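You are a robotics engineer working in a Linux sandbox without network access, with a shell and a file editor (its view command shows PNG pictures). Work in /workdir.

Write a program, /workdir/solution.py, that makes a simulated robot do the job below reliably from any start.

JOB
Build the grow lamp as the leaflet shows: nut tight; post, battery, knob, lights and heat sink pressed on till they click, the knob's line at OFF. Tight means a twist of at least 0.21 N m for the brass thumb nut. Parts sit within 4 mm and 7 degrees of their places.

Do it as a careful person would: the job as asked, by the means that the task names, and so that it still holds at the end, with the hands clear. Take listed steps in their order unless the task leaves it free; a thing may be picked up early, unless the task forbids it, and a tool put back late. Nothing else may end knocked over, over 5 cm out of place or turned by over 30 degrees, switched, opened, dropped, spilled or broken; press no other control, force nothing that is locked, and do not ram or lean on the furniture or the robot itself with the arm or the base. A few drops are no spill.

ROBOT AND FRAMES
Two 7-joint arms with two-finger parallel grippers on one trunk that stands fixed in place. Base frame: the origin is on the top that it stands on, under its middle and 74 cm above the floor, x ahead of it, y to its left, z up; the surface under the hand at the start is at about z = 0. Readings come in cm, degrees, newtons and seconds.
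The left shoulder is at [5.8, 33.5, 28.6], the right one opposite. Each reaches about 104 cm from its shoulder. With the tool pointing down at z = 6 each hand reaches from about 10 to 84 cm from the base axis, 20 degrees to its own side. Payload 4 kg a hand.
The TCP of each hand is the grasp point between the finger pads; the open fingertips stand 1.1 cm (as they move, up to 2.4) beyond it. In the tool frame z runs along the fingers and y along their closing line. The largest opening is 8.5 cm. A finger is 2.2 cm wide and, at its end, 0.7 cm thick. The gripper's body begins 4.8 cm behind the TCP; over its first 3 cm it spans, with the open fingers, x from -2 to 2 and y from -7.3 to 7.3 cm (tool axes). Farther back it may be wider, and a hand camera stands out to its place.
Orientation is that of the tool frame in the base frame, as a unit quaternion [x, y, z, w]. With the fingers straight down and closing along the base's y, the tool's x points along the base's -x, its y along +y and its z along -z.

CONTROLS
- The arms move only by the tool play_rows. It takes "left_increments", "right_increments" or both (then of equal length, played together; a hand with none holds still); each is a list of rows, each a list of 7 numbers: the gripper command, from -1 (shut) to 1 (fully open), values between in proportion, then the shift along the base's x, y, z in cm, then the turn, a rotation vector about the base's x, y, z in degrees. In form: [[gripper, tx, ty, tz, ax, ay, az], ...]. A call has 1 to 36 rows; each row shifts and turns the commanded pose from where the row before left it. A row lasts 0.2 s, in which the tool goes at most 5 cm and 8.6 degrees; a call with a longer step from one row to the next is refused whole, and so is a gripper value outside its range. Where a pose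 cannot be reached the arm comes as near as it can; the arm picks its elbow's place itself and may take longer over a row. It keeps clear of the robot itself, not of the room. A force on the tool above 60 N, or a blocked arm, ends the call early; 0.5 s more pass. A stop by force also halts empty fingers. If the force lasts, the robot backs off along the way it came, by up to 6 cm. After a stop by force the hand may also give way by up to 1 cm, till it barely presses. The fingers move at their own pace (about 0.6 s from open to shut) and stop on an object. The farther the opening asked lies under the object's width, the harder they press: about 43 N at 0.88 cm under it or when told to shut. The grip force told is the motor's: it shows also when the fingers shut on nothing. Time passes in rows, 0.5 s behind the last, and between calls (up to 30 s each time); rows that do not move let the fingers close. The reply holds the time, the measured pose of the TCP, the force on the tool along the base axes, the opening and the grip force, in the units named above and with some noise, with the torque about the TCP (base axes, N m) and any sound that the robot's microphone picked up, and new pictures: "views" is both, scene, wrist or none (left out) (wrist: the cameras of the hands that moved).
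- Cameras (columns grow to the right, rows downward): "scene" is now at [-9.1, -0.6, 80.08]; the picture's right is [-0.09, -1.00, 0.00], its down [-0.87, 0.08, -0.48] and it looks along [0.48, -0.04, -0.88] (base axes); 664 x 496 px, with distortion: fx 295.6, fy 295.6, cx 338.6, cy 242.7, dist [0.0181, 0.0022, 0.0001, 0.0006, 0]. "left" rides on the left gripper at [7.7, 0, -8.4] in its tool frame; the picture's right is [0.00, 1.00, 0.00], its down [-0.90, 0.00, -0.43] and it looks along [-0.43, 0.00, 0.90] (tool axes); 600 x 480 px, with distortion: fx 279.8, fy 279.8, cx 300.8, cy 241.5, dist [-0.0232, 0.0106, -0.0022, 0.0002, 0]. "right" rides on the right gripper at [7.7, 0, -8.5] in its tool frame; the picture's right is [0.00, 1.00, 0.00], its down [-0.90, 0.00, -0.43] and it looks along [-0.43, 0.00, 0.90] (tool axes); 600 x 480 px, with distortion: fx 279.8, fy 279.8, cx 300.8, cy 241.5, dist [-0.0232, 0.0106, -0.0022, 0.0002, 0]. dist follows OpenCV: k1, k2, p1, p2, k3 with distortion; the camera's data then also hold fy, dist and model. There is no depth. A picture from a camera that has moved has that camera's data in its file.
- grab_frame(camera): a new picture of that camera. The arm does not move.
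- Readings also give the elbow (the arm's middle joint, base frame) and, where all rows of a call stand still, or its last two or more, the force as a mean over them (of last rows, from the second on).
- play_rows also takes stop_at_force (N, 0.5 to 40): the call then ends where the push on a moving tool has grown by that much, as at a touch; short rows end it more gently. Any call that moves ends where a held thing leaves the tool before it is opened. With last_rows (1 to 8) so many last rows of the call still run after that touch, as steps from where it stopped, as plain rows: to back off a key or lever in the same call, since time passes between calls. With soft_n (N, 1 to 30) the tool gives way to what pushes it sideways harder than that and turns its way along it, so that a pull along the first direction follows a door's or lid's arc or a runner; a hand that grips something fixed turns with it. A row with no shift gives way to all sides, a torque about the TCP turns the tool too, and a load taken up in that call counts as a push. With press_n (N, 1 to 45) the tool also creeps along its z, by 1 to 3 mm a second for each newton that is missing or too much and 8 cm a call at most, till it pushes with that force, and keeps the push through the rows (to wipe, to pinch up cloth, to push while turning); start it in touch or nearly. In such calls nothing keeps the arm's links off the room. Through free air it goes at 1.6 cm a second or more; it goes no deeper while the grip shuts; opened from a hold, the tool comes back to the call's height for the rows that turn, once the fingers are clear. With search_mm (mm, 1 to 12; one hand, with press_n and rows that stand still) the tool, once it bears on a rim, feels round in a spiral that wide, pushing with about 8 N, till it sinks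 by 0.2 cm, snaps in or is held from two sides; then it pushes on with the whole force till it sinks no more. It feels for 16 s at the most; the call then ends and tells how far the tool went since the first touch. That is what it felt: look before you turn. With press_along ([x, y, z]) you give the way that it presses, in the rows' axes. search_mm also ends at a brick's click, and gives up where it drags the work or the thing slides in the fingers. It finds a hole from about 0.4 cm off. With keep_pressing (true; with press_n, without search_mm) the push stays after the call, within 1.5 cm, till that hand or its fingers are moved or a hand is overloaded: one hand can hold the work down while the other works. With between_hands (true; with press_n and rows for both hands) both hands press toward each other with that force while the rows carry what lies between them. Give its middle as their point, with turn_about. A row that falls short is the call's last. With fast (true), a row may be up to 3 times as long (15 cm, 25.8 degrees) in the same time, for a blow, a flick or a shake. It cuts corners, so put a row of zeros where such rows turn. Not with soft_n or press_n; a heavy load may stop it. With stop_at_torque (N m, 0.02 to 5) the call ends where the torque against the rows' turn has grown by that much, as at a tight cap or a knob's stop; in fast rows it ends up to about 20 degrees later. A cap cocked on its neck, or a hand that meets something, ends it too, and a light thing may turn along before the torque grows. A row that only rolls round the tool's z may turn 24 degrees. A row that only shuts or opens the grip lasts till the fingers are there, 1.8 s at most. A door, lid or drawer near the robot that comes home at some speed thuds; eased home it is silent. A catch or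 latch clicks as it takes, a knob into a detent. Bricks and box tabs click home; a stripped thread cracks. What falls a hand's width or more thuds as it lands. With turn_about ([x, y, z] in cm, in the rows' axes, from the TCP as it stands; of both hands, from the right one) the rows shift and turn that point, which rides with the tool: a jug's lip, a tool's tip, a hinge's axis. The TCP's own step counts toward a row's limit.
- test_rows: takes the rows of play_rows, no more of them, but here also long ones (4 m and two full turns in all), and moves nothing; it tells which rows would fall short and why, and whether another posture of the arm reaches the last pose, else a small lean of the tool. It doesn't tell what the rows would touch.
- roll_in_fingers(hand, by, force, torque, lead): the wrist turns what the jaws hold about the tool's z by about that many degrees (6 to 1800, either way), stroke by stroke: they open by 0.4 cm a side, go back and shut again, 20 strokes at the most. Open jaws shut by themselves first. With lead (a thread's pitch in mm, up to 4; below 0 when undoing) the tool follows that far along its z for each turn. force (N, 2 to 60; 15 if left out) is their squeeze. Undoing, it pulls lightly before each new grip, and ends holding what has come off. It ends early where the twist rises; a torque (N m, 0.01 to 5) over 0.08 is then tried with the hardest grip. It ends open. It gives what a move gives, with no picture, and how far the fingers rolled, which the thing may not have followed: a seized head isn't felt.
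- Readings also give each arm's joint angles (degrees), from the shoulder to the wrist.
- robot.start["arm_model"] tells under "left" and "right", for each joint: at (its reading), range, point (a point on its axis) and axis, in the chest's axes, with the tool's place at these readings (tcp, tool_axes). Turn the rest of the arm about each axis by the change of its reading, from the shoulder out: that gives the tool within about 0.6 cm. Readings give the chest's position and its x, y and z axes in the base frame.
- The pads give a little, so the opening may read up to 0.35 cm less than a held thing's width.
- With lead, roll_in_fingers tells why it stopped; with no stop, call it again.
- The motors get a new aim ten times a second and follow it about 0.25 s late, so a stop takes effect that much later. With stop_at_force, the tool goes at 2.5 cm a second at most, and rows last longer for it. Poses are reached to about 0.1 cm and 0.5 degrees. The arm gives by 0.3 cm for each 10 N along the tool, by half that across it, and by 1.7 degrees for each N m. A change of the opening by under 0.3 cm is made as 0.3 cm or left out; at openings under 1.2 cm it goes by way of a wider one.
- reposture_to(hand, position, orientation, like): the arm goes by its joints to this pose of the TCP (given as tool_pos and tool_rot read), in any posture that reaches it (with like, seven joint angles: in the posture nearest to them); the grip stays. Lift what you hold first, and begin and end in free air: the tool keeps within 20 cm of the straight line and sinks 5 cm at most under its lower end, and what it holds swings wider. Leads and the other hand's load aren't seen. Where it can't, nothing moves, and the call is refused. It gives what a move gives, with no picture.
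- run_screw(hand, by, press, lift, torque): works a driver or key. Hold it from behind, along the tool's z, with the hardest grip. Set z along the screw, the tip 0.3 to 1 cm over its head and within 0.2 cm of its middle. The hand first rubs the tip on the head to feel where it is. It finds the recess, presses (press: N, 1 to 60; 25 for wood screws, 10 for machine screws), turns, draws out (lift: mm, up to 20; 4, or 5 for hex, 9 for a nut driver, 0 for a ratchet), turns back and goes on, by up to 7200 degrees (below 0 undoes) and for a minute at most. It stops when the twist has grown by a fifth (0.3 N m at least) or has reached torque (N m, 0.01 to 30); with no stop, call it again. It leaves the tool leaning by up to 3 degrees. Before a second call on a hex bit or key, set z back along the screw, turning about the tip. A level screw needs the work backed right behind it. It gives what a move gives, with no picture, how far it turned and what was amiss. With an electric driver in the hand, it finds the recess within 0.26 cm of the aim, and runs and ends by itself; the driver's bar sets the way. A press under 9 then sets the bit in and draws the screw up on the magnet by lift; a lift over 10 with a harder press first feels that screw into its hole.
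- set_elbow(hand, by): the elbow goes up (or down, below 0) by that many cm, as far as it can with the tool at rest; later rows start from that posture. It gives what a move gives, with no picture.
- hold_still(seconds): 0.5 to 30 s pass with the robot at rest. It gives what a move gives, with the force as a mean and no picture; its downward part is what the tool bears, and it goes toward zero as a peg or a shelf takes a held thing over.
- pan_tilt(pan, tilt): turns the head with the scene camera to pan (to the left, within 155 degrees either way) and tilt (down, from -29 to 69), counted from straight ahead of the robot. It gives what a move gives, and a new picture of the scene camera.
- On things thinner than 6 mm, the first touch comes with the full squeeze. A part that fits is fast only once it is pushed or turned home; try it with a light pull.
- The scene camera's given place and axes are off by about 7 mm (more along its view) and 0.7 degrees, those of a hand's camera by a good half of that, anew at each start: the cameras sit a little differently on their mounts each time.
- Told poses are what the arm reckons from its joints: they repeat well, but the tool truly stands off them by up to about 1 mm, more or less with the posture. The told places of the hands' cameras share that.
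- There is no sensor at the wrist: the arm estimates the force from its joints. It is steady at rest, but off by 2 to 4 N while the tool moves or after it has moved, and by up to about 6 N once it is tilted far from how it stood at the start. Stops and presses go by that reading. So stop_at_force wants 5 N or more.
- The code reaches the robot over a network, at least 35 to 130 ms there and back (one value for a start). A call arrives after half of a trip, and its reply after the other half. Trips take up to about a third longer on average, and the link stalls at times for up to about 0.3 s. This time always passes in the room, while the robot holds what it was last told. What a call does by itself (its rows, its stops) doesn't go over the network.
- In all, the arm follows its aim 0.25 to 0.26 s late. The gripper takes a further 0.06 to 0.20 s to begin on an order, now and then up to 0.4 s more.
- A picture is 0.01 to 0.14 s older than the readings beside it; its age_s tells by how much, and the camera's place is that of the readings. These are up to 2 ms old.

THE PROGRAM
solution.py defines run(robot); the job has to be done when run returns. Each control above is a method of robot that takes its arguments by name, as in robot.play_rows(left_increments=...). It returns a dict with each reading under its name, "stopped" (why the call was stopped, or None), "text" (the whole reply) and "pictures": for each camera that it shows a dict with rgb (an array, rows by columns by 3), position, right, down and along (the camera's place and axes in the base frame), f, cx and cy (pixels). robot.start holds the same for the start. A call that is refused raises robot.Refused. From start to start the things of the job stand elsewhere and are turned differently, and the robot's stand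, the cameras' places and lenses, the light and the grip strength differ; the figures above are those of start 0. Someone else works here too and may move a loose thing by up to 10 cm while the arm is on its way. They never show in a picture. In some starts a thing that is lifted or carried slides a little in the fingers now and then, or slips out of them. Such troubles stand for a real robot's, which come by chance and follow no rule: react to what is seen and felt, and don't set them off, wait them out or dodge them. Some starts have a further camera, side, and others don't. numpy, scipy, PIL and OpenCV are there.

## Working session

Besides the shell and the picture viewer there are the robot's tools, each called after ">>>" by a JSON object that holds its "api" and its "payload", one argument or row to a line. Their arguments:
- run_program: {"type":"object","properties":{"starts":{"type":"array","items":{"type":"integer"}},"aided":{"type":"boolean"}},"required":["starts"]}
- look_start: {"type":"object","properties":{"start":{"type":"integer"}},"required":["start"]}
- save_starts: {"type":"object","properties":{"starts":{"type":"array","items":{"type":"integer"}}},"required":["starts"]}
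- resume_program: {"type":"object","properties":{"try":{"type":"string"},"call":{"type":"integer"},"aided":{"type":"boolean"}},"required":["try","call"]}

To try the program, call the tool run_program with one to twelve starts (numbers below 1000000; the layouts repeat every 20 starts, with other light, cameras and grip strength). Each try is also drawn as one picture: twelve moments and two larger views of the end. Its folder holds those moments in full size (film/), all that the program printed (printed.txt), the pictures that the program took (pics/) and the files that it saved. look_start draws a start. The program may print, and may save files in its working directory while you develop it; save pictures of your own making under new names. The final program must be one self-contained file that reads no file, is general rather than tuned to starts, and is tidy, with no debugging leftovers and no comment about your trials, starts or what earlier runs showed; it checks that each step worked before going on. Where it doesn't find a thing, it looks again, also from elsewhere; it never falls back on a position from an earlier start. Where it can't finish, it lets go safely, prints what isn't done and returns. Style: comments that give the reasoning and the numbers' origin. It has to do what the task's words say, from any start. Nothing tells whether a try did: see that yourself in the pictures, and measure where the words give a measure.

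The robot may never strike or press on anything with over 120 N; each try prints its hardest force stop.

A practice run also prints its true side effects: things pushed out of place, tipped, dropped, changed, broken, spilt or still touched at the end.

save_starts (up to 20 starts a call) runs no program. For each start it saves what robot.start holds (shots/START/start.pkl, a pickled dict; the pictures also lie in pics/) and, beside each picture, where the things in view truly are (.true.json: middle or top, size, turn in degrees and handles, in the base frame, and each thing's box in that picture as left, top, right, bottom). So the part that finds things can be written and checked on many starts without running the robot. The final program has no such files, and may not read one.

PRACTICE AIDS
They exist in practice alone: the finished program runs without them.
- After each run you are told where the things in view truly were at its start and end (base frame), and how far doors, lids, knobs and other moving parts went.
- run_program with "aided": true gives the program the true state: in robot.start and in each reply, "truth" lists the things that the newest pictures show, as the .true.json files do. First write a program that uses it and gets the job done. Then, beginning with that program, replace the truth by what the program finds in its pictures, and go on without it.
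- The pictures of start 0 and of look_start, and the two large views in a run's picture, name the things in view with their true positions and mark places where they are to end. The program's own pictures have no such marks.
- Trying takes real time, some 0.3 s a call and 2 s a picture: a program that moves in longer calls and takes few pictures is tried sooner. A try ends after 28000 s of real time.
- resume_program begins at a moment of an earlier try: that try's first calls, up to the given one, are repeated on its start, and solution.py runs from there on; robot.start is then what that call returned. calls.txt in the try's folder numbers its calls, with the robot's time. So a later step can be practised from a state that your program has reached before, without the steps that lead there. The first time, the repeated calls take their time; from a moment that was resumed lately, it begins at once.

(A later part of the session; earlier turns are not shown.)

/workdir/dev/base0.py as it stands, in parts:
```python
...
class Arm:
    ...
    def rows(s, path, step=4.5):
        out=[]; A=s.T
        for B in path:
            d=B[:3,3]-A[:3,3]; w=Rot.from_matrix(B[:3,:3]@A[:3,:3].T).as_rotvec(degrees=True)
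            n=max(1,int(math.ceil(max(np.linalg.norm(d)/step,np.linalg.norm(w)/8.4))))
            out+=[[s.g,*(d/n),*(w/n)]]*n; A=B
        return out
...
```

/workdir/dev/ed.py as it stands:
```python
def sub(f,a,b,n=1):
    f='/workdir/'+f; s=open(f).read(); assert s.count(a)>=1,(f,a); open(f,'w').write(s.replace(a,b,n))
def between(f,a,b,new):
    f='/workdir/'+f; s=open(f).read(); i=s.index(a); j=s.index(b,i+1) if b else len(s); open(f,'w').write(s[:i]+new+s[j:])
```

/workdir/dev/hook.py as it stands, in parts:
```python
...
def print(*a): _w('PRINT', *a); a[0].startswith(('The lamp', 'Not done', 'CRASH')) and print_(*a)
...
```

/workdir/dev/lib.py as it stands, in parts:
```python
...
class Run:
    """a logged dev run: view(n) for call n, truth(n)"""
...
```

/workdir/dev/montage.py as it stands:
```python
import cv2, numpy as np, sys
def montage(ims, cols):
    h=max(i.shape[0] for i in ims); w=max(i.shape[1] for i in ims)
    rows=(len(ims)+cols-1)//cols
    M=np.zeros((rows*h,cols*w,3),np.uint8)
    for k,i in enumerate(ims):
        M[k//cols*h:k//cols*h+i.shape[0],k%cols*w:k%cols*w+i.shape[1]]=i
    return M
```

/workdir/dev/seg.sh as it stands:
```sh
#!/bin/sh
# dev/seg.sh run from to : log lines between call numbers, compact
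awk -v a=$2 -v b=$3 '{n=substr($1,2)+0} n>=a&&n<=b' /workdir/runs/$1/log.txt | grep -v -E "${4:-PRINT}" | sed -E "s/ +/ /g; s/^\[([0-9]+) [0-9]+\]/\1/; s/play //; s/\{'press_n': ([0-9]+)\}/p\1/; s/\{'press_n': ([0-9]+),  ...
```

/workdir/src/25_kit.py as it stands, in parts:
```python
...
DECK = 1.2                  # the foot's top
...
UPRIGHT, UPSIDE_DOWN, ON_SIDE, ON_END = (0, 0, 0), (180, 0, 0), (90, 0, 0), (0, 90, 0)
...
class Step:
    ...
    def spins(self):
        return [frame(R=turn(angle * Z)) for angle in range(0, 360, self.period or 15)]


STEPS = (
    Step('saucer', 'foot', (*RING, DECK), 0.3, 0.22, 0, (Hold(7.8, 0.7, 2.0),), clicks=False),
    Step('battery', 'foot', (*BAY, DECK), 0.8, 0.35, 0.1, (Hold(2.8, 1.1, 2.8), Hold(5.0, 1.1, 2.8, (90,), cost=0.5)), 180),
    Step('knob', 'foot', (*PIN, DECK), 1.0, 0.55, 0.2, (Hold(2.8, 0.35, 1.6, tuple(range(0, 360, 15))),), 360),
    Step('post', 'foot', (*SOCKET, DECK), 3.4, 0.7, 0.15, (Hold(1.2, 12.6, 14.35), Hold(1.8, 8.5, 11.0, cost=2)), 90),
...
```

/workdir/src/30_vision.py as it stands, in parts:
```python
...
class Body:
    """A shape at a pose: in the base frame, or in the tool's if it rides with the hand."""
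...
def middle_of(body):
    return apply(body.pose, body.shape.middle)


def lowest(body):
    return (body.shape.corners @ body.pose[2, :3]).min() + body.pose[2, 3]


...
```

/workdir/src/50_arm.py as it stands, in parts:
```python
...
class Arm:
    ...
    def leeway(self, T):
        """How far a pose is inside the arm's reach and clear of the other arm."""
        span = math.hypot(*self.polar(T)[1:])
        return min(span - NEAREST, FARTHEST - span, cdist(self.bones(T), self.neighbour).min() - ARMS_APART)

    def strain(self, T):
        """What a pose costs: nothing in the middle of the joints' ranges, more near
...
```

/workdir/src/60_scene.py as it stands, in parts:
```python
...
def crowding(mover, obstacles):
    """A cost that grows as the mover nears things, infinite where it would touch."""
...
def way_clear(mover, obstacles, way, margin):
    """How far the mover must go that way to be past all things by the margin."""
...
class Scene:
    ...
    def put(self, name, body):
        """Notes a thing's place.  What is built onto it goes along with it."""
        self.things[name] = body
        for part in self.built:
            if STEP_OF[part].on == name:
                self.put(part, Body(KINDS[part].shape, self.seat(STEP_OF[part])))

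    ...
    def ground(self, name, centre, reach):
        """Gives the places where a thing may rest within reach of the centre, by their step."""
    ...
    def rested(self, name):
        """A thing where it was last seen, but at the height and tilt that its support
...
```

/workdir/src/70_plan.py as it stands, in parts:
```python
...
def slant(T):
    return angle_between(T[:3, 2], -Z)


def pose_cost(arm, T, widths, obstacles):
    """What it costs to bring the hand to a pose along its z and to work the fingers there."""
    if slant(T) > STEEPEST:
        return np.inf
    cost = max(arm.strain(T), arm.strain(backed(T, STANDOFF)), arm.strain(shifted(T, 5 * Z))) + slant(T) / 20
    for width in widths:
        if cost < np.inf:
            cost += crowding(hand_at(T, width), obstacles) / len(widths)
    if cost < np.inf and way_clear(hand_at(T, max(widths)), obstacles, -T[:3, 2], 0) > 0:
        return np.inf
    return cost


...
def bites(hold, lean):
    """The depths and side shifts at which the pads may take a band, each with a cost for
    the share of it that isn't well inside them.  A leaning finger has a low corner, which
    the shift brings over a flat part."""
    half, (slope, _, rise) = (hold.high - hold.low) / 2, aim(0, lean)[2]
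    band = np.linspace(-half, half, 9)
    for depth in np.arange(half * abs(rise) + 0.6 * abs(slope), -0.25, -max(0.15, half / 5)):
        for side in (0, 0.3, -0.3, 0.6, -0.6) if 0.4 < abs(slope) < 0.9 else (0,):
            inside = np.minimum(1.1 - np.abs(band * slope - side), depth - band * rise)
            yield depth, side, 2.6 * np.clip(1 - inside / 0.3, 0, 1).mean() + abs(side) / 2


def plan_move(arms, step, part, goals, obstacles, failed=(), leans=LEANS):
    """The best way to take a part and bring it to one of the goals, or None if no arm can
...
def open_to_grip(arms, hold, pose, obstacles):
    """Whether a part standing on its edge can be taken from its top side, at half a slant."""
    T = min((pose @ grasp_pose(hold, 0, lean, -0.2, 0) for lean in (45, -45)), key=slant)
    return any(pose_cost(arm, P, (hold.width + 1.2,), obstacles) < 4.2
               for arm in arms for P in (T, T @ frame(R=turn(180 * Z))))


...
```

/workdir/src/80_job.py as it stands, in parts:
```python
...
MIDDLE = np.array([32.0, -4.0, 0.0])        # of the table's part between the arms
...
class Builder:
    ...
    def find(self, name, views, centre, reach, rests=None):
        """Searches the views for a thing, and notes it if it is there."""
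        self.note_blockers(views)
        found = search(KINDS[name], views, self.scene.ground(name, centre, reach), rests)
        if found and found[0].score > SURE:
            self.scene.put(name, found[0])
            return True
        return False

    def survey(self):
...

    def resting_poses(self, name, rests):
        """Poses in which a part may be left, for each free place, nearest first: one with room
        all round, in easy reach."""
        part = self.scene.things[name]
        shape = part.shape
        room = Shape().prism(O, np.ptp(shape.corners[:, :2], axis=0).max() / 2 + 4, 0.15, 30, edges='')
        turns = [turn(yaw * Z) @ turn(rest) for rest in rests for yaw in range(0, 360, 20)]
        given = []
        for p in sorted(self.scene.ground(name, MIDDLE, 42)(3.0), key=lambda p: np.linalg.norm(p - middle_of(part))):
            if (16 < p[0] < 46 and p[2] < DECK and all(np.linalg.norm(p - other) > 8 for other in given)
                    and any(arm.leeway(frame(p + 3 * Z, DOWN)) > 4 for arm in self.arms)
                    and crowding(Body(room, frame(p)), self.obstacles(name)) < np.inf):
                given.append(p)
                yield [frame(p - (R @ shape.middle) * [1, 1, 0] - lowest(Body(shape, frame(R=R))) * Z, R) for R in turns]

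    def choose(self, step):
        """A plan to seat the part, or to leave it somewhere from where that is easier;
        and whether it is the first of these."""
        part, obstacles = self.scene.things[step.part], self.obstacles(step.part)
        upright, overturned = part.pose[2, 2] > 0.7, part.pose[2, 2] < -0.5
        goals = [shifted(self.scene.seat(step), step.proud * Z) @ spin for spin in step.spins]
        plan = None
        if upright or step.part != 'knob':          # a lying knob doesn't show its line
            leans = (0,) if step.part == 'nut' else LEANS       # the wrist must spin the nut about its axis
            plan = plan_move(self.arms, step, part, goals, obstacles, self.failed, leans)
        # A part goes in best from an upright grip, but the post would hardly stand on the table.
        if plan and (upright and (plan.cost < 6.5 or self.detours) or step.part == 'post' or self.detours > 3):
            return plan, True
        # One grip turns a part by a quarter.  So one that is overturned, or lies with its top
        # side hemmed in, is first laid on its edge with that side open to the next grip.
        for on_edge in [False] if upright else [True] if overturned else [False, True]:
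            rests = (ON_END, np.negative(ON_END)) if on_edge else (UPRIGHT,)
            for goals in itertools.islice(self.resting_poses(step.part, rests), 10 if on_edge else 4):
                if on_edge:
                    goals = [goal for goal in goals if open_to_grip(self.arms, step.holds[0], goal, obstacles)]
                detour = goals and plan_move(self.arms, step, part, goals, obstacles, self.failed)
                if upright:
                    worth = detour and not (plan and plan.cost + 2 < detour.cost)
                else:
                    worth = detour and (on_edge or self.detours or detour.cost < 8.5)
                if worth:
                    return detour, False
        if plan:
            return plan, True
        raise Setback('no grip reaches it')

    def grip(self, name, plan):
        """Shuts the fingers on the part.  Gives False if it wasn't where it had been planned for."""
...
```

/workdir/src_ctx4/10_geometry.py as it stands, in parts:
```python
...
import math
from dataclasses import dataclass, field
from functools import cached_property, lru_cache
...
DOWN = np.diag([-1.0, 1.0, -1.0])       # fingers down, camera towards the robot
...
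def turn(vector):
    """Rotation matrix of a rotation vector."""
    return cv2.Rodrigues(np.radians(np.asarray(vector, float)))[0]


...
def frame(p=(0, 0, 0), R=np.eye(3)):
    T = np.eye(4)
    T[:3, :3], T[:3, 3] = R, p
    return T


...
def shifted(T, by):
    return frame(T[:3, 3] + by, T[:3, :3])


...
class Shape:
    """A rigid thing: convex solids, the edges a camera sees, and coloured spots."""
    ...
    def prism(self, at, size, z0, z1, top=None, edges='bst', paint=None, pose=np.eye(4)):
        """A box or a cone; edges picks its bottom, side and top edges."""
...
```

```bash
cd /workdir; cat > dev/calls.py <<'E'
"""calls.py RUN a b : raw calls"""
from lib import *
R=Run(sys.argv[1])
for n in range(int(sys.argv[2]),int(sys.argv[3])+1):
    m,k,r=R.L[n]; side=k.get('hand') or ('left' if 'left_increments' in k else 'right'); rows=np.array(k.get(side+'_increments',[[0]*7]))
    print(n,m[:4],side[0],len(rows),f'g{(rows[-1,0]+1)*4.25:.1f}',rows[:,1:].sum(0),{a:b for a,b in k.items() if 'incre' not in a and a not in('hand','press_along')},r[side+'_tool_pos'],'F',r[side+'_contact_force'],'w',r[side+'_width'],r[side+'_grasp_force'],(r['stopped'] or '')[:60])
E
python dev/calls.py 018_start10 162 173; python dev/calls.py 018_start4 209 222
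```

```text
162 play r 1 g4.0 [0. 0. 0. 0. 0. 0.] {'views': 'wrist'} [26.89, 22.75, 7.09] F [-0.6, 0.7, 0.4] w 3.96 0.0 
163 play r 5 g4.0 [ 0.08  0.22 -3.69 -0.1  -0.01  0.05] {'stop_at_force': 10} [26.95, 22.94, 3.35] F [-1.1, 1.3, 0.6] w 3.96 0.0 
164 play r 1 g4.0 [0. 0. 0. 0. 0. 0.] {'views': 'wrist'} [26.95, 22.95, 3.4] F [-1.1, 1.3, 0.5] w 3.96 0.1 
165 play r 1 g0.0 [0. 0. 0. 0. 0. 0.] {} [26.96, 23.0, 3.54] F [-1.1, 0.6, 2.1] w 0.0 34.7 
166 play r 1 g4.0 [0. 0. 0. 0. 0. 0.] {} [26.95, 22.95, 3.36] F [0.0, 0.7, 0.1] w 4.0 0.0 
167 play r 4 g4.0 [ 0.02 -0.05  3.96  0.18  0.06 -0.15] {} [26.97, 22.96, 7.37] F [-1.2, 0.4, 0.3] w 4.0 0.2 
168 play r 10 g4.0 [ -0.01   0.04  -0.24  -0.26   0.02 -45.06] {} [27.0, 22.98, 7.08] F [-2.3, 0.4, 0.4] w 4.0 0.1 
169 play r 1 g4.0 [0. 0. 0. 0. 0. 0.] {'views': 'wrist'} [27.0, 22.99, 7.09] F [-2.3, 0.4, 0.3] w 4.0 0.1 
170 play r 5 g4.0 [ 0.01  0.01 -3.99 -0.11  0.02 -0.03] {'stop_at_force': 10} [27.0, 22.96, 3.13] F [-1.5, 2.9, 0.6] w 4.0 0.0 
171 play r 1 g4.0 [0. 0. 0. 0. 0. 0.] {'views': 'wrist'} [27.01, 22.98, 3.17] F [-1.4, 2.9, 0.5] w 4.0 0.1 
172 play r 1 g0.0 [0. 0. 0. 0. 0. 0.] {} [27.01, 22.98, 3.17] F [-1.4, 2.8, 0.5] w 2.12 44.7 
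173 play r 2 g0.0 [0. 0. 1. 0. 0. 0.] {} [27.02, 22.99, 4.16] F [-1.2, 1.7, -1.3] w 2.12 44.9 
209 play l 4 g4.1 [-0.07 -0.    4.29  0.11 -0.    0.  ] {} [23.36, -13.05, 7.13] F [-0.5, -1.2, -1.0] w 4.11 0.0 
210 play l 10 g4.4 [ 4.38  0.04 -1.63  0.06 45.57  1.06] {} [27.81, -13.03, 5.54] F [-1.0, -1.6, 0.7] w 4.39 0.1 
211 play l 1 g4.4 [0. 0. 0. 0. 0. 0.] {'views': 'wrist'} [27.77, -12.96, 5.49] F [-0.7, -1.8, 0.3] w 4.39 0.1 
212 play l 5 g4.4 [-2.8  -0.05 -2.83  0.05  0.12  0.09] {'stop_at_force': 10} [24.93, -13.01, 2.61] F [0.5, -2.2, 1.0] w 4.39 0.1 
213 play l 1 g4.4 [0. 0. 0. 0. 0. 0.] {'views': 'wrist'} [24.95, -13.01, 2.64] F [0.6, -2.1, 1.0] w 4.39 0.0 
214 play l 1 g0.0 [0. 0. 0. 0. 0. 0.] {} [24.95, -13.01, 2.63] F [0.5, -2.5, 1.2] w 2.55 43.5 
215 play l 2 g0.0 [0. 0. 1. 0. 0. 0.] {} [24.97, -13.0, 3.66] F [0.0, -1.6, -1.6] w 2.55 43.8 
216 play l 1 g0.0 [0. 0. 0. 0. 0. 0.] {'views': 'wrist'} [24.93, -12.99, 3.63] F [0.0, -1.5, -1.7] w 2.55 43.9 
217 play l 21 g0.0 [ -3.24  -0.4    1.37  16.03 -90.05  12.54] {} [21.71, -13.4, 5.03] F [-0.4, 1.2, 0.1] w 2.55 44.4 
218 play l 1 g0.0 [0. 0. 0. 0. 0. 0.] {'views': 'wrist'} [21.72, -13.4, 5.02] F [-0.3, 1.2, 0.0] w 2.55 44.0 
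219 play l 3 g0.0 [ 0.03 -0.04 -1.7   0.07  0.24 -0.15] {'stop_at_force': 12} [21.75, -13.41, 3.33] F [-1.3, 1.1, 1.3] w 2.55 43.4 
220 play l 7 g0.0 [0. 0. 0. 0. 0. 0.] {'press_n': 6.3} [21.75, -13.42, 3.15] F [-1.5, 2.1, 6.0] w 2.55 43.8 
221 play l 1 g4.2 [0. 0. 0. 0. 0. 0.] {} [21.73, -13.42, 3.15] F [-1.0, 1.3, 1.3] w 4.11 0.0 
222 play l 4 g4.2 [-2.68 -0.98  3.12 -0.03  0.15 -0.01] {} [19.05, -14.41, 6.06] F [0.6, 1.3, -0.9] w 4.11 0.2 
```

```bash
cd /workdir; dev/seg.sh 018_start4 230 262 | grep -v "light 1 ok"; dev/seg.sh 018_start10 252 272| grep -v "light 1 ok"
```

```text
230 held [23.04 -12.9 2.04] y110.0 t0.1 s0.72 tool [0.03 0.01 2.52] T[23.1 -13.0 2.1] y10 t0
232 held [22.69 -1.06 18.1] y-156.9 t0.1 s0.67 tool [0.02 0. 2.52] T[22.8 -1.0 18.2] y103 t0
232 head 1 ok [23.4 2.67 14.76] y8.3 t0.3 s0.82 T[23.5 2.7 14.7] y8 t0
234 held [22.12 2.43 17.08] y-156.4 t0.1 s0.71 tool [0. 0. 2.54] T[22.2 2.4 17.2] y103 t0
234 head 2 ok [23.39 2.68 14.75] y8.4 t0.2 s0.83 T[23.5 2.7 14.7] y8 t0
234 lined [22.16 2.5 17.72]
236 l {'press_n': 8.0} [22.18 2.53 18.36] F [-1.6 1.1 7.4] w 2.58
237 l {'press_n': 8.0} [22.18 2.53 18.33] F [-1.6 0.8 6.6] w 2.58
238 l {'press_n': 18.0} [22.17 2.55 18.1] F [-3.1 3.3 18.0] w 2.58
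239 l {'press_n': 28.0} heard: snap [22.2 2.53 17.62] F [-4.6 5.2 27.5] w 2.58
242 head 1 ok [23.4 2.68 14.75] y8.4 t0.3 s0.87 T[23.5 2.7 14.7] y8 t0
242 misfit [0.05 0. 0.01 0.]
242 DONE red light T[22.3 2.5 15.2] y103 t0 cpu 84 mb 400
242 == PLAN blue light left direct cost 1.7 slant 0 open 4.4
246 blue light 2 ok [21.45 -31.04 1.48] y-3.1 t0.1 s0.86 T[21.5 -31.0 1.5] y-90 t0
249 held [21.44 -31.07 2.42] y-3.1 t0.2 s0.69 tool [-0.02 0.01 2.5] T[21.5 -31.0 2.5] y-90 t0
251 held [26.46 -0.48 18.13] y-21.3 t0.3 s0.66 tool [-0.03 -0.01 2.5] T[26.6 -0.5 18.2] y-108 t0
251 head 1 ok [23.41 2.68 14.78] y8.4 t0.2 s0.76 T[23.5 2.7 14.7] y8 t0
253 held [25.97 2.97 17.12] y-21.4 t0.2 s0.68 tool [-0.04 0.01 2.51] T[26.1 3.0 17.2] y-108 t0
253 head 2 ok [23.41 2.68 14.78] y8.4 t0.3 s0.77 T[23.5 2.7 14.7] y8 t0
253 lined [25.99 3.07 17.69]
255 l {'press_n': 8.0} [25.98 3.09 18.42] F [-2.2 1.8 8.2] w 2.58
256 l {'press_n': 8.0} [25.98 3.09 18.42] F [-2.2 1.8 8.2] w 2.58
257 l {'press_n': 12.0 'search_mm': 3} the left tool went since the first touch: [-0.05 0.17 -0.26] [25.91 3.28 18.15] F [0.2 0.5 8.6] w 2.58
258 l {'press_n': 10.0} [25.92 3.27 18.15] F [-0.2 0.9 10.9] w 2.58
259 l {'press_n': 18.0} [25.93 3.27 18.13] F [-1.3 2.4 17.6] w 2.58
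260 l {'press_n': 28.0} [25.95 3.22 17.98] F [-3.1 4.7 29.3] w 2.58
252 held [25.18 -53.5 2.49] y0.1 t0.2 s0.52 tool [-0.02 -0.04 2.49] T[25.3 -53.5 2.5] y-107 t0
254 held [37.84 -15.79 18.03] y77.3 t0.2 s0.58 tool [-0.02 -0.04 2.49] T[37.9 -15.8 18.0] y-29 t0
254 head 1 ok [33.84 -9.74 14.73] y-27.4 t0.1 s0.74 T[34.0 -9.7 14.7] y-27 t0
256 held [39.37 -12.66 17.01] y77.4 t0.2 s0.58 tool [-0.03 -0.05 2.5] T[39.5 -12.7 17.1] y-29 t0
256 head 2 ok [33.84 -9.73 14.72] y-27.5 t0.1 s0.73 T[34.0 -9.7 14.7] y-27 t0
258 held [39.47 -12.69 17.02] y77.5 t0.2 s0.58 tool [-0.03 -0.05 2.5] T[39.5 -12.7 17.0] y-29 t0
258 head 3 ok [33.84 -9.73 14.73] y-27.5 t0.1 s0.72 T[34.0 -9.7 14.7] y-27 t0
258 lined [39.5 -12.74 17.68]
260 r {'press_n': 8.0} [39.6 -12.68 18.41] F [-0.2 1.4 7.4] w 2.6
261 r {'press_n': 8.0} [39.6 -12.68 18.4] F [-0.4 1.2 7.9] w 2.6
262 r {'press_n': 12.0 'search_mm': 3} the right tool went since the first touch: [0.1 0.16 -0.24] |  it sank and bears again or is held from two sides [39.72 -12.5 18.17] F [-0.4 0.0 0.9] w
263 r {'press_n': 10.0} [39.75 -12.5 18.15] F [-2.7 -1.4 9.6] w 2.6
264 r {'press_n': 18.0} [39.76 -12.49 18.13] F [-4.5 -2.5 17.6] w 2.6
265 r {'press_n': 28.0} [39.72 -12.5 17.97] F [-5.3 -4.0 27.8] w 2.6
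270 r {'press_n': 10.0} [39.47 -12.66 19.03] F [-3.7 -0.2 10.7] w 0.0
271 r {'press_n': 10.0} [39.47 -12.66 19.03] F [-3.7 -0.2 10.8] w 0.0
272 r {'press_n': 22.0} [39.5 -12.66 19.0] F [-6.1 -2.0 21.5] w 0.0
```

```bash
cd /workdir/dev; cat > e1.py <<'E'
from ed import *
sub('src/70_plan.py','''            yield depth, side, 2.6 * np.clip(1 - inside / 0.3, 0, 1).mean() + abs(side) / 2
''','''            if inside.max() > 0.3:          # with less, the fingertips ride over it
                yield depth, side, 2.6 * np.clip(1 - inside / 0.3, 0, 1).mean() + abs(side) / 2
''')
sub('src/80_job.py','''            self.scene.put(name, found[0])
            return True
''','''            self.scene.put(name, found[0])
            self.scene.put(name, self.scene.rested(name))
            return True
''')
E
python e1.py; cd ..; time python dev/t7.py; python dev/t5.py 0 2 5 10 12; ./mk.sh
```

```text
4 red light [-0.07  1.    0.  ] l sl0>0 c0.2 d0.60 s0.0 to[ 23. -13.   1.] 10s | l sl45>45 c6.1 d0.65 s-0.0 to[ 23. -13.   1.] 7s | l sl0>0 c0.9 d0.53 s0.0 to[22.  3. 16.] 1s
15 white light [ 0.35 -0.94  0.  ] r sl47>45 c7.5 d0.35 s-0.6 to[44. -1.  1.] 7s | l sl0>0 c0.9 d0.53 s0.0 to[ 30. -18.  16.] 1s
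4 nut (180, 0, 0) r sl45>45 c8.2 d0.03 s-0.6 to[32. 29.  2.] 3s | l sl47>45 c7.8 d0.03 s0.0 to[32. 29.  1.] 1s | r sl0>0 c0.9 d0.50 s0.0 to[16.  2. 18.] 0s
0 nut (180, 0, 0) r sl45>45 c7.8 d0.03 s-0.6 to[23. 26.  2.] 1s | l sl45>45 c7.0 d0.33 s0.3 to[ 38. -25.   1.] 2s | r sl0>0 c0.8 d0.50 s0.0 to[34.  4. 18.] 1s
5 nut (90, 0, 0) r sl47>45 c7.6 d0.03 s-0.0 to[26. 29.  1.] 2s | r sl0>0 c0.8 d0.50 s0.0 to[31. 12. 18.] 0s
1 knob (180, 0, 0) l sl30>61 c8.3 d-0.06 s0.3 to[38. 32.  2.] 2s | r sl45>45 c7.9 d0.27 s-0.3 to[ 32. -13.   1.] 4s | l sl0>0 c0.8 d0.62 s0.0 to[21.  3.  2.] 0s
2 knob (90, 0, 0) no grip reaches it
3 blue light (180, 0, 0) l sl45>45 c8.2 d0.05 s-0.6 to[ 38. -34.   2.] 6s | r sl45>45 c5.8 d0.65 s0.0 to[38.  8.  1.] 6s | r sl0>0 c0.8 d0.53 s0.0 to[26. -7. 16.] 1s
6 heat sink (180, 0, 0) no grip reaches it
7 head (180, 0, 0) no grip reaches it
8 post (88, 0, 0) r sl28>60 c9.2 d0.89 s-0.6 to[43.  8. 10.] 1s
9 spacer (90, 0, 0) r sl0>0 c0.3 d0.60 s0.0 to[20.  8.  1.] 0s | r sl0>0 c0.3 d0.60 s0.0 to[20.  8.  1.] 0s | r sl0>0 c0.3 d0.60 s0.0 to[20.  8.  1.] 0s | r sl0>0 c0.3 d0.60 s0.0 to[20.  8.  1.] 0s
10 battery (90, 0, 0) l sl45>45 c6.2 d0.86 s-0.3 to[ 17. -19.   1.] 8s | l sl0>0 c0.7 d0.85 s0.0 to[ 25. -13.   3.] 0s
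0 sauc:l0/0.0/1.1 batt:r0/0.0/0.8 knob:r0/0.0/1.4 post:r0/0.0/0.4 head:l0/0.0/1.0 spac:r0/-0.0/2.5 nut:r0/-0.0/0.8 red :l0/0.0/1.4 blue:l0/0.0/1.7 whit:l10/0.2/3.2 heat:l0/0.0/0.9 6s
2 sauc:l0/0.0/0.9 batt:r0/0.0/0.8 knob:r0/0.0/1.1 post:r0/0.0/0.4 head:r0/0.0/1.1 spac:r0/-0.0/2.0 nut:r0/-0.0/0.8 red :l0/0.0/1.3 blue:l0/0.0/2.0 whit:r0/0.0/2.0 heat:r0/0.0/1.4 6s
5 sauc:l0/0.0/0.9 batt:r0/0.0/0.8 knob:l0/0.0/1.7 post:l0/0.0/0.6 head:r0/0.0/1.0 spac:r10/0.2/3.9 nut:r0/-0.0/1.0 red :l0/0.0/1.5 blue:l0/0.0/1.2 whit:r0/0.0/2.2 heat:l0/0.0/0.7 7s
10 sauc:r0/0.0/0.9 batt:l0/0.0/0.9 knob:r0/0.0/1.1 post:r0/0.0/0.4 head:r0/0.0/1.0 spac:r0/-0.0/2.0 nut:r0/-0.0/0.8 red :r10/0.1/2.7 blue:r0/0.0/2.4 whit:r0/0.0/1.8 heat:r0/0.0/1.0 8s
12 sauc:l0/0.0/0.9 batt:r0/0.0/0.8 knob:l0/0.0/1.5 post:l0/0.0/0.6 head:r0/0.0/1.0 spac:r10/0.2/3.8 nut:r0/-0.0/0.9 red :l0/0.0/1.3 blue:l0/0.0/1.2 whit:r10/-0.1/1.8 heat:l0/0.0/0.7 5s
real	1m11.928s
user	1m11.380s
sys	0m0.202s
```

```bash
cd /workdir/dev; cat > e1.py <<'E'
from ed import *
sub('src/10_geometry.py','import dataclass, field','import dataclass, replace')
sub('src/25_kit.py','''        return [frame(R=turn(angle * Z)) for angle in range(0, 360, self.period or 15)]
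''','''        return [frame(R=turn(angle * Z)) for angle in range(0, 360, self.period or 15)]

    @property
    def unmarked(self):
        """The step for a part that is only moved about, when the knob's line is no matter."""
        return replace(self, period=0, holds=[replace(self.holds[0], yaws=(0,))]) if self.part == 'knob' else self
''')
sub('src/80_job.py','plan_move(self.arms, step, part, goals, obstacles, self.failed)\n','plan_move(self.arms, step.unmarked, part, goals, obstacles, self.failed)\n')
between('src/80_job.py','    def resting_poses','    def choose','''    def resting_poses(self, name, rests):
        """Poses in which a part may be left, for each free place, nearest first: one in easy
        reach, with room for the hand."""
        part, obstacles = self.scene.things[name], self.obstacles(name)
        shape, room = part.shape, Shape().prism(O, 5.5, 0.15, 30, edges='')
        turns = [turn(yaw * Z) @ turn(rest) for rest in rests for yaw in range(0, 360, 20)]
        given = []
        for p in sorted(self.scene.ground(name, MIDDLE, 42)(3.0), key=lambda p: np.linalg.norm(p - middle_of(part))):
            if (16 < p[0] < 46 and p[2] < DECK and all(np.linalg.norm(p - other) > 8 for other in given)
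                    and any(arm.leeway(frame(p + 3 * Z, DOWN)) > 4 for arm in self.arms)
                    and crowding(Body(room, frame(p)), obstacles) < np.inf):
                poses = [frame(p - (R @ shape.middle) * [1, 1, 0] - lowest(Body(shape, frame(R=R))) * Z, R) for R in turns]
                poses = [T for T in poses if not way_clear(Body(shape, shifted(T, 1.2 * Z)), obstacles, Z, 1.0)]
                if poses:
                    given.append(p)
                    yield poses

''')
E
python e1.py; grep -n "field(" ../src/*.py; cd ..; time python dev/t7.py
```

```text
4 red light [-0.07  1.    0.  ] l sl0>0 c0.2 d0.60 s0.0 to[ 38. -10.   1.] 11s | r sl30>60 c5.5 d0.48 s-0.0 to[ 38. -10.   1.] 5s | l sl0>0 c0.9 d0.53 s0.0 to[22.  3. 16.] 1s
15 white light [ 0.35 -0.94  0.  ] r sl47>45 c7.5 d0.35 s-0.6 to[44. -1.  1.] 7s | l sl0>0 c0.9 d0.53 s0.0 to[ 30. -18.  16.] 1s
4 nut (180, 0, 0) r sl45>45 c8.2 d0.03 s-0.6 to[32. 29.  2.] 3s | l sl47>45 c7.8 d0.03 s0.0 to[32. 29.  1.] 1s | r sl0>0 c0.9 d0.50 s0.0 to[16.  2. 18.] 0s
0 nut (180, 0, 0) r sl45>45 c7.8 d0.03 s-0.6 to[23. 26.  2.] 1s | l sl45>45 c7.0 d0.33 s0.3 to[ 38. -25.   1.] 3s | r sl0>0 c0.8 d0.50 s0.0 to[34.  4. 18.] 1s
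5 nut (90, 0, 0) r sl47>45 c7.6 d0.03 s-0.0 to[26. 29.  1.] 2s | r sl0>0 c0.8 d0.50 s0.0 to[31. 12. 18.] 0s
1 knob (180, 0, 0) no grip reaches it
2 knob (90, 0, 0) r sl0>0 c0.2 d0.60 s0.0 to[35. 26.  2.] 6s | l sl45>45 c6.9 d0.42 s0.3 to[44.  2.  1.] 3s | r sl0>0 c0.8 d0.62 s0.0 to[23. -5.  2.] 0s
3 blue light (180, 0, 0) l sl45>45 c8.2 d0.05 s-0.6 to[ 38. -34.   2.] 7s | r sl45>45 c5.8 d0.65 s0.0 to[38.  8.  1.] 7s | r sl0>0 c0.8 d0.53 s0.0 to[26. -7. 16.] 1s
6 heat sink (180, 0, 0) l sl45>45 c6.0 d0.72 s0.6 to[ 35. -34.   7.] 7s | r sl60>30 c5.3 d1.12 s0.3 to[35.  5.  1.] 4s | r sl0>0 c0.7 d0.95 s0.0 to[32. -6. 16.] 0s
7 head (180, 0, 0) r sl45>45 c6.4 d0.51 s-0.6 to[ 38. -31.   9.] 1s | l sl45>45 c5.5 d0.68 s-0.3 to[ 38. -31.   1.] 0s | l sl0>0 c1.1 d0.82 s0.0 to[29. -4. 15.] 0s
8 post (88, 0, 0) r sl28>60 c9.2 d0.89 s-0.6 to[43.  8. 10.] 1s
9 spacer (90, 0, 0) r sl0>0 c0.3 d0.60 s0.0 to[17.  5.  1.] 1s | r sl0>0 c0.3 d0.60 s-0.0 to[17.  5.  1.] 1s | r sl0>0 c0.3 d0.60 s-0.0 to[17.  5.  1.] 1s | r sl0>0 c0.3 d0.60 s-0.0 to[17.  5.  1.] 1s
10 battery (90, 0, 0) l sl45>45 c6.2 d0.86 s-0.3 to[ 17. -19.   1.] 11s | l sl0>0 c0.7 d0.85 s0.0 to[ 25. -13.   3.] 0s
real	1m38.344s
user	1m36.952s
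sys	0m0.174s
```

```bash
cd /workdir/dev; cat > e1.py <<'E'
from ed import *
sub('src/70_plan.py','''arm.strain(shifted(T, 5 * Z))) + slant(T) / 20
''','''arm.strain(shifted(T, 5 * Z)))
    cost += slant(T) / 20 + max(slant(T) - 48, 0) / 10
''')
between('src/80_job.py','        # One grip turns a part by a quarter.','        if plan:\n            return plan, True\n        raise','''        # One grip turns a part by a quarter.  So one that is overturned, or lies with its top
        # side hemmed in, is first laid on its edge with that side open to the next grip.
        stand, edge = (UPRIGHT,), (ON_END, np.negative(ON_END))
        for rests in [stand] if upright else [edge, (UPSIDE_DOWN,)] if overturned else [stand, edge]:
            for goals in itertools.islice(self.resting_poses(step.part, rests), 10 if rests is edge else 4):
                if rests is edge:
                    goals = [goal for goal in goals if open_to_grip(self.arms, step.holds[0], goal, obstacles)]
                detour = goals and plan_move(self.arms, step.unmarked, part, goals, obstacles, self.failed)
                if upright:
                    worth = detour and not (plan and plan.cost + 2 < detour.cost)
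                else:
                    worth = detour and (detour.cost < 8.5 or self.detours)
                if worth:
                    return detour, False
''')
E
python e1.py; cd ..; time python dev/t7.py; ./mk.sh
```

```text
4 red light [-0.07  1.    0.  ] l sl0>0 c0.2 d0.60 s0.0 to[ 38. -10.   1.] 11s | l sl45>45 c5.9 d0.65 s0.3 to[ 38. -10.   1.] 6s | r sl0>0 c0.9 d0.53 s0.0 to[22.  3. 16.] 1s
15 white light [ 0.35 -0.94  0.  ] r sl47>45 c7.5 d0.35 s-0.6 to[44. -1.  1.] 7s | l sl0>0 c0.9 d0.53 s0.0 to[ 30. -18.  16.] 1s
4 nut (180, 0, 0) r sl45>45 c8.2 d0.03 s-0.6 to[32. 29.  2.] 3s | l sl47>45 c7.8 d0.03 s0.0 to[32. 29.  1.] 1s | r sl0>0 c0.9 d0.50 s0.0 to[16.  2. 18.] 0s
0 nut (180, 0, 0) r sl45>45 c7.8 d0.03 s-0.6 to[23. 26.  2.] 1s | l sl45>45 c7.0 d0.33 s0.3 to[ 38. -25.   1.] 3s | r sl0>0 c0.8 d0.50 s0.0 to[34.  4. 18.] 1s
5 nut (90, 0, 0) r sl47>45 c7.6 d0.03 s-0.0 to[26. 29.  1.] 2s | r sl0>0 c0.8 d0.50 s0.0 to[31. 12. 18.] 0s
1 knob (180, 0, 0) r sl0>0 c1.6 d0.62 s-0.0 to[29. 29.  1.] 13s | r sl0>0 c1.4 d0.62 s-0.0 to[29. 29.  1.] 10s | r sl0>0 c1.4 d0.62 s0.0 to[29. 29.  1.] 10s | r sl0>0 c1.4 d0.62 s-0.0 to[29. 29.  1.] 10s
2 knob (90, 0, 0) r sl0>0 c0.2 d0.60 s0.0 to[35. 26.  2.] 6s | l sl45>45 c6.9 d0.42 s0.3 to[44.  2.  1.] 3s | r sl0>0 c0.8 d0.62 s0.0 to[23. -5.  2.] 0s
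3 blue light (180, 0, 0) l sl45>45 c8.2 d0.05 s-0.6 to[ 38. -34.   2.] 8s | r sl45>45 c5.8 d0.65 s0.0 to[38.  8.  1.] 7s | r sl0>0 c0.8 d0.53 s0.0 to[26. -7. 16.] 1s
6 heat sink (180, 0, 0) l sl45>45 c6.0 d0.72 s0.6 to[ 35. -34.   7.] 7s | r sl60>30 c6.5 d1.12 s0.3 to[35.  5.  1.] 7s | r sl0>0 c0.7 d0.95 s0.0 to[32. -6. 16.] 0s
7 head (180, 0, 0) r sl45>45 c6.4 d0.51 s-0.6 to[ 38. -31.   9.] 1s | l sl45>45 c5.5 d0.68 s-0.3 to[ 38. -31.   1.] 0s | l sl0>0 c1.1 d0.82 s0.0 to[29. -4. 15.] 0s
8 post (88, 0, 0) r sl28>60 c10.4 d0.89 s-0.6 to[43.  8. 10.] 1s
9 spacer (90, 0, 0) r sl0>0 c0.3 d0.60 s0.0 to[17.  5.  1.] 1s | r sl0>0 c0.3 d0.60 s-0.0 to[17.  5.  1.] 1s | r sl0>0 c0.3 d0.60 s-0.0 to[17.  5.  1.] 1s | r sl0>0 c0.3 d0.60 s-0.0 to[17.  5.  1.] 1s
10 battery (90, 0, 0) l sl45>45 c6.2 d0.86 s-0.3 to[ 17. -19.   1.] 12s | l sl0>0 c0.7 d0.85 s0.0 to[ 25. -13.   3.] 0s
real	2m16.123s
user	2m14.074s
sys	0m0.170s
```

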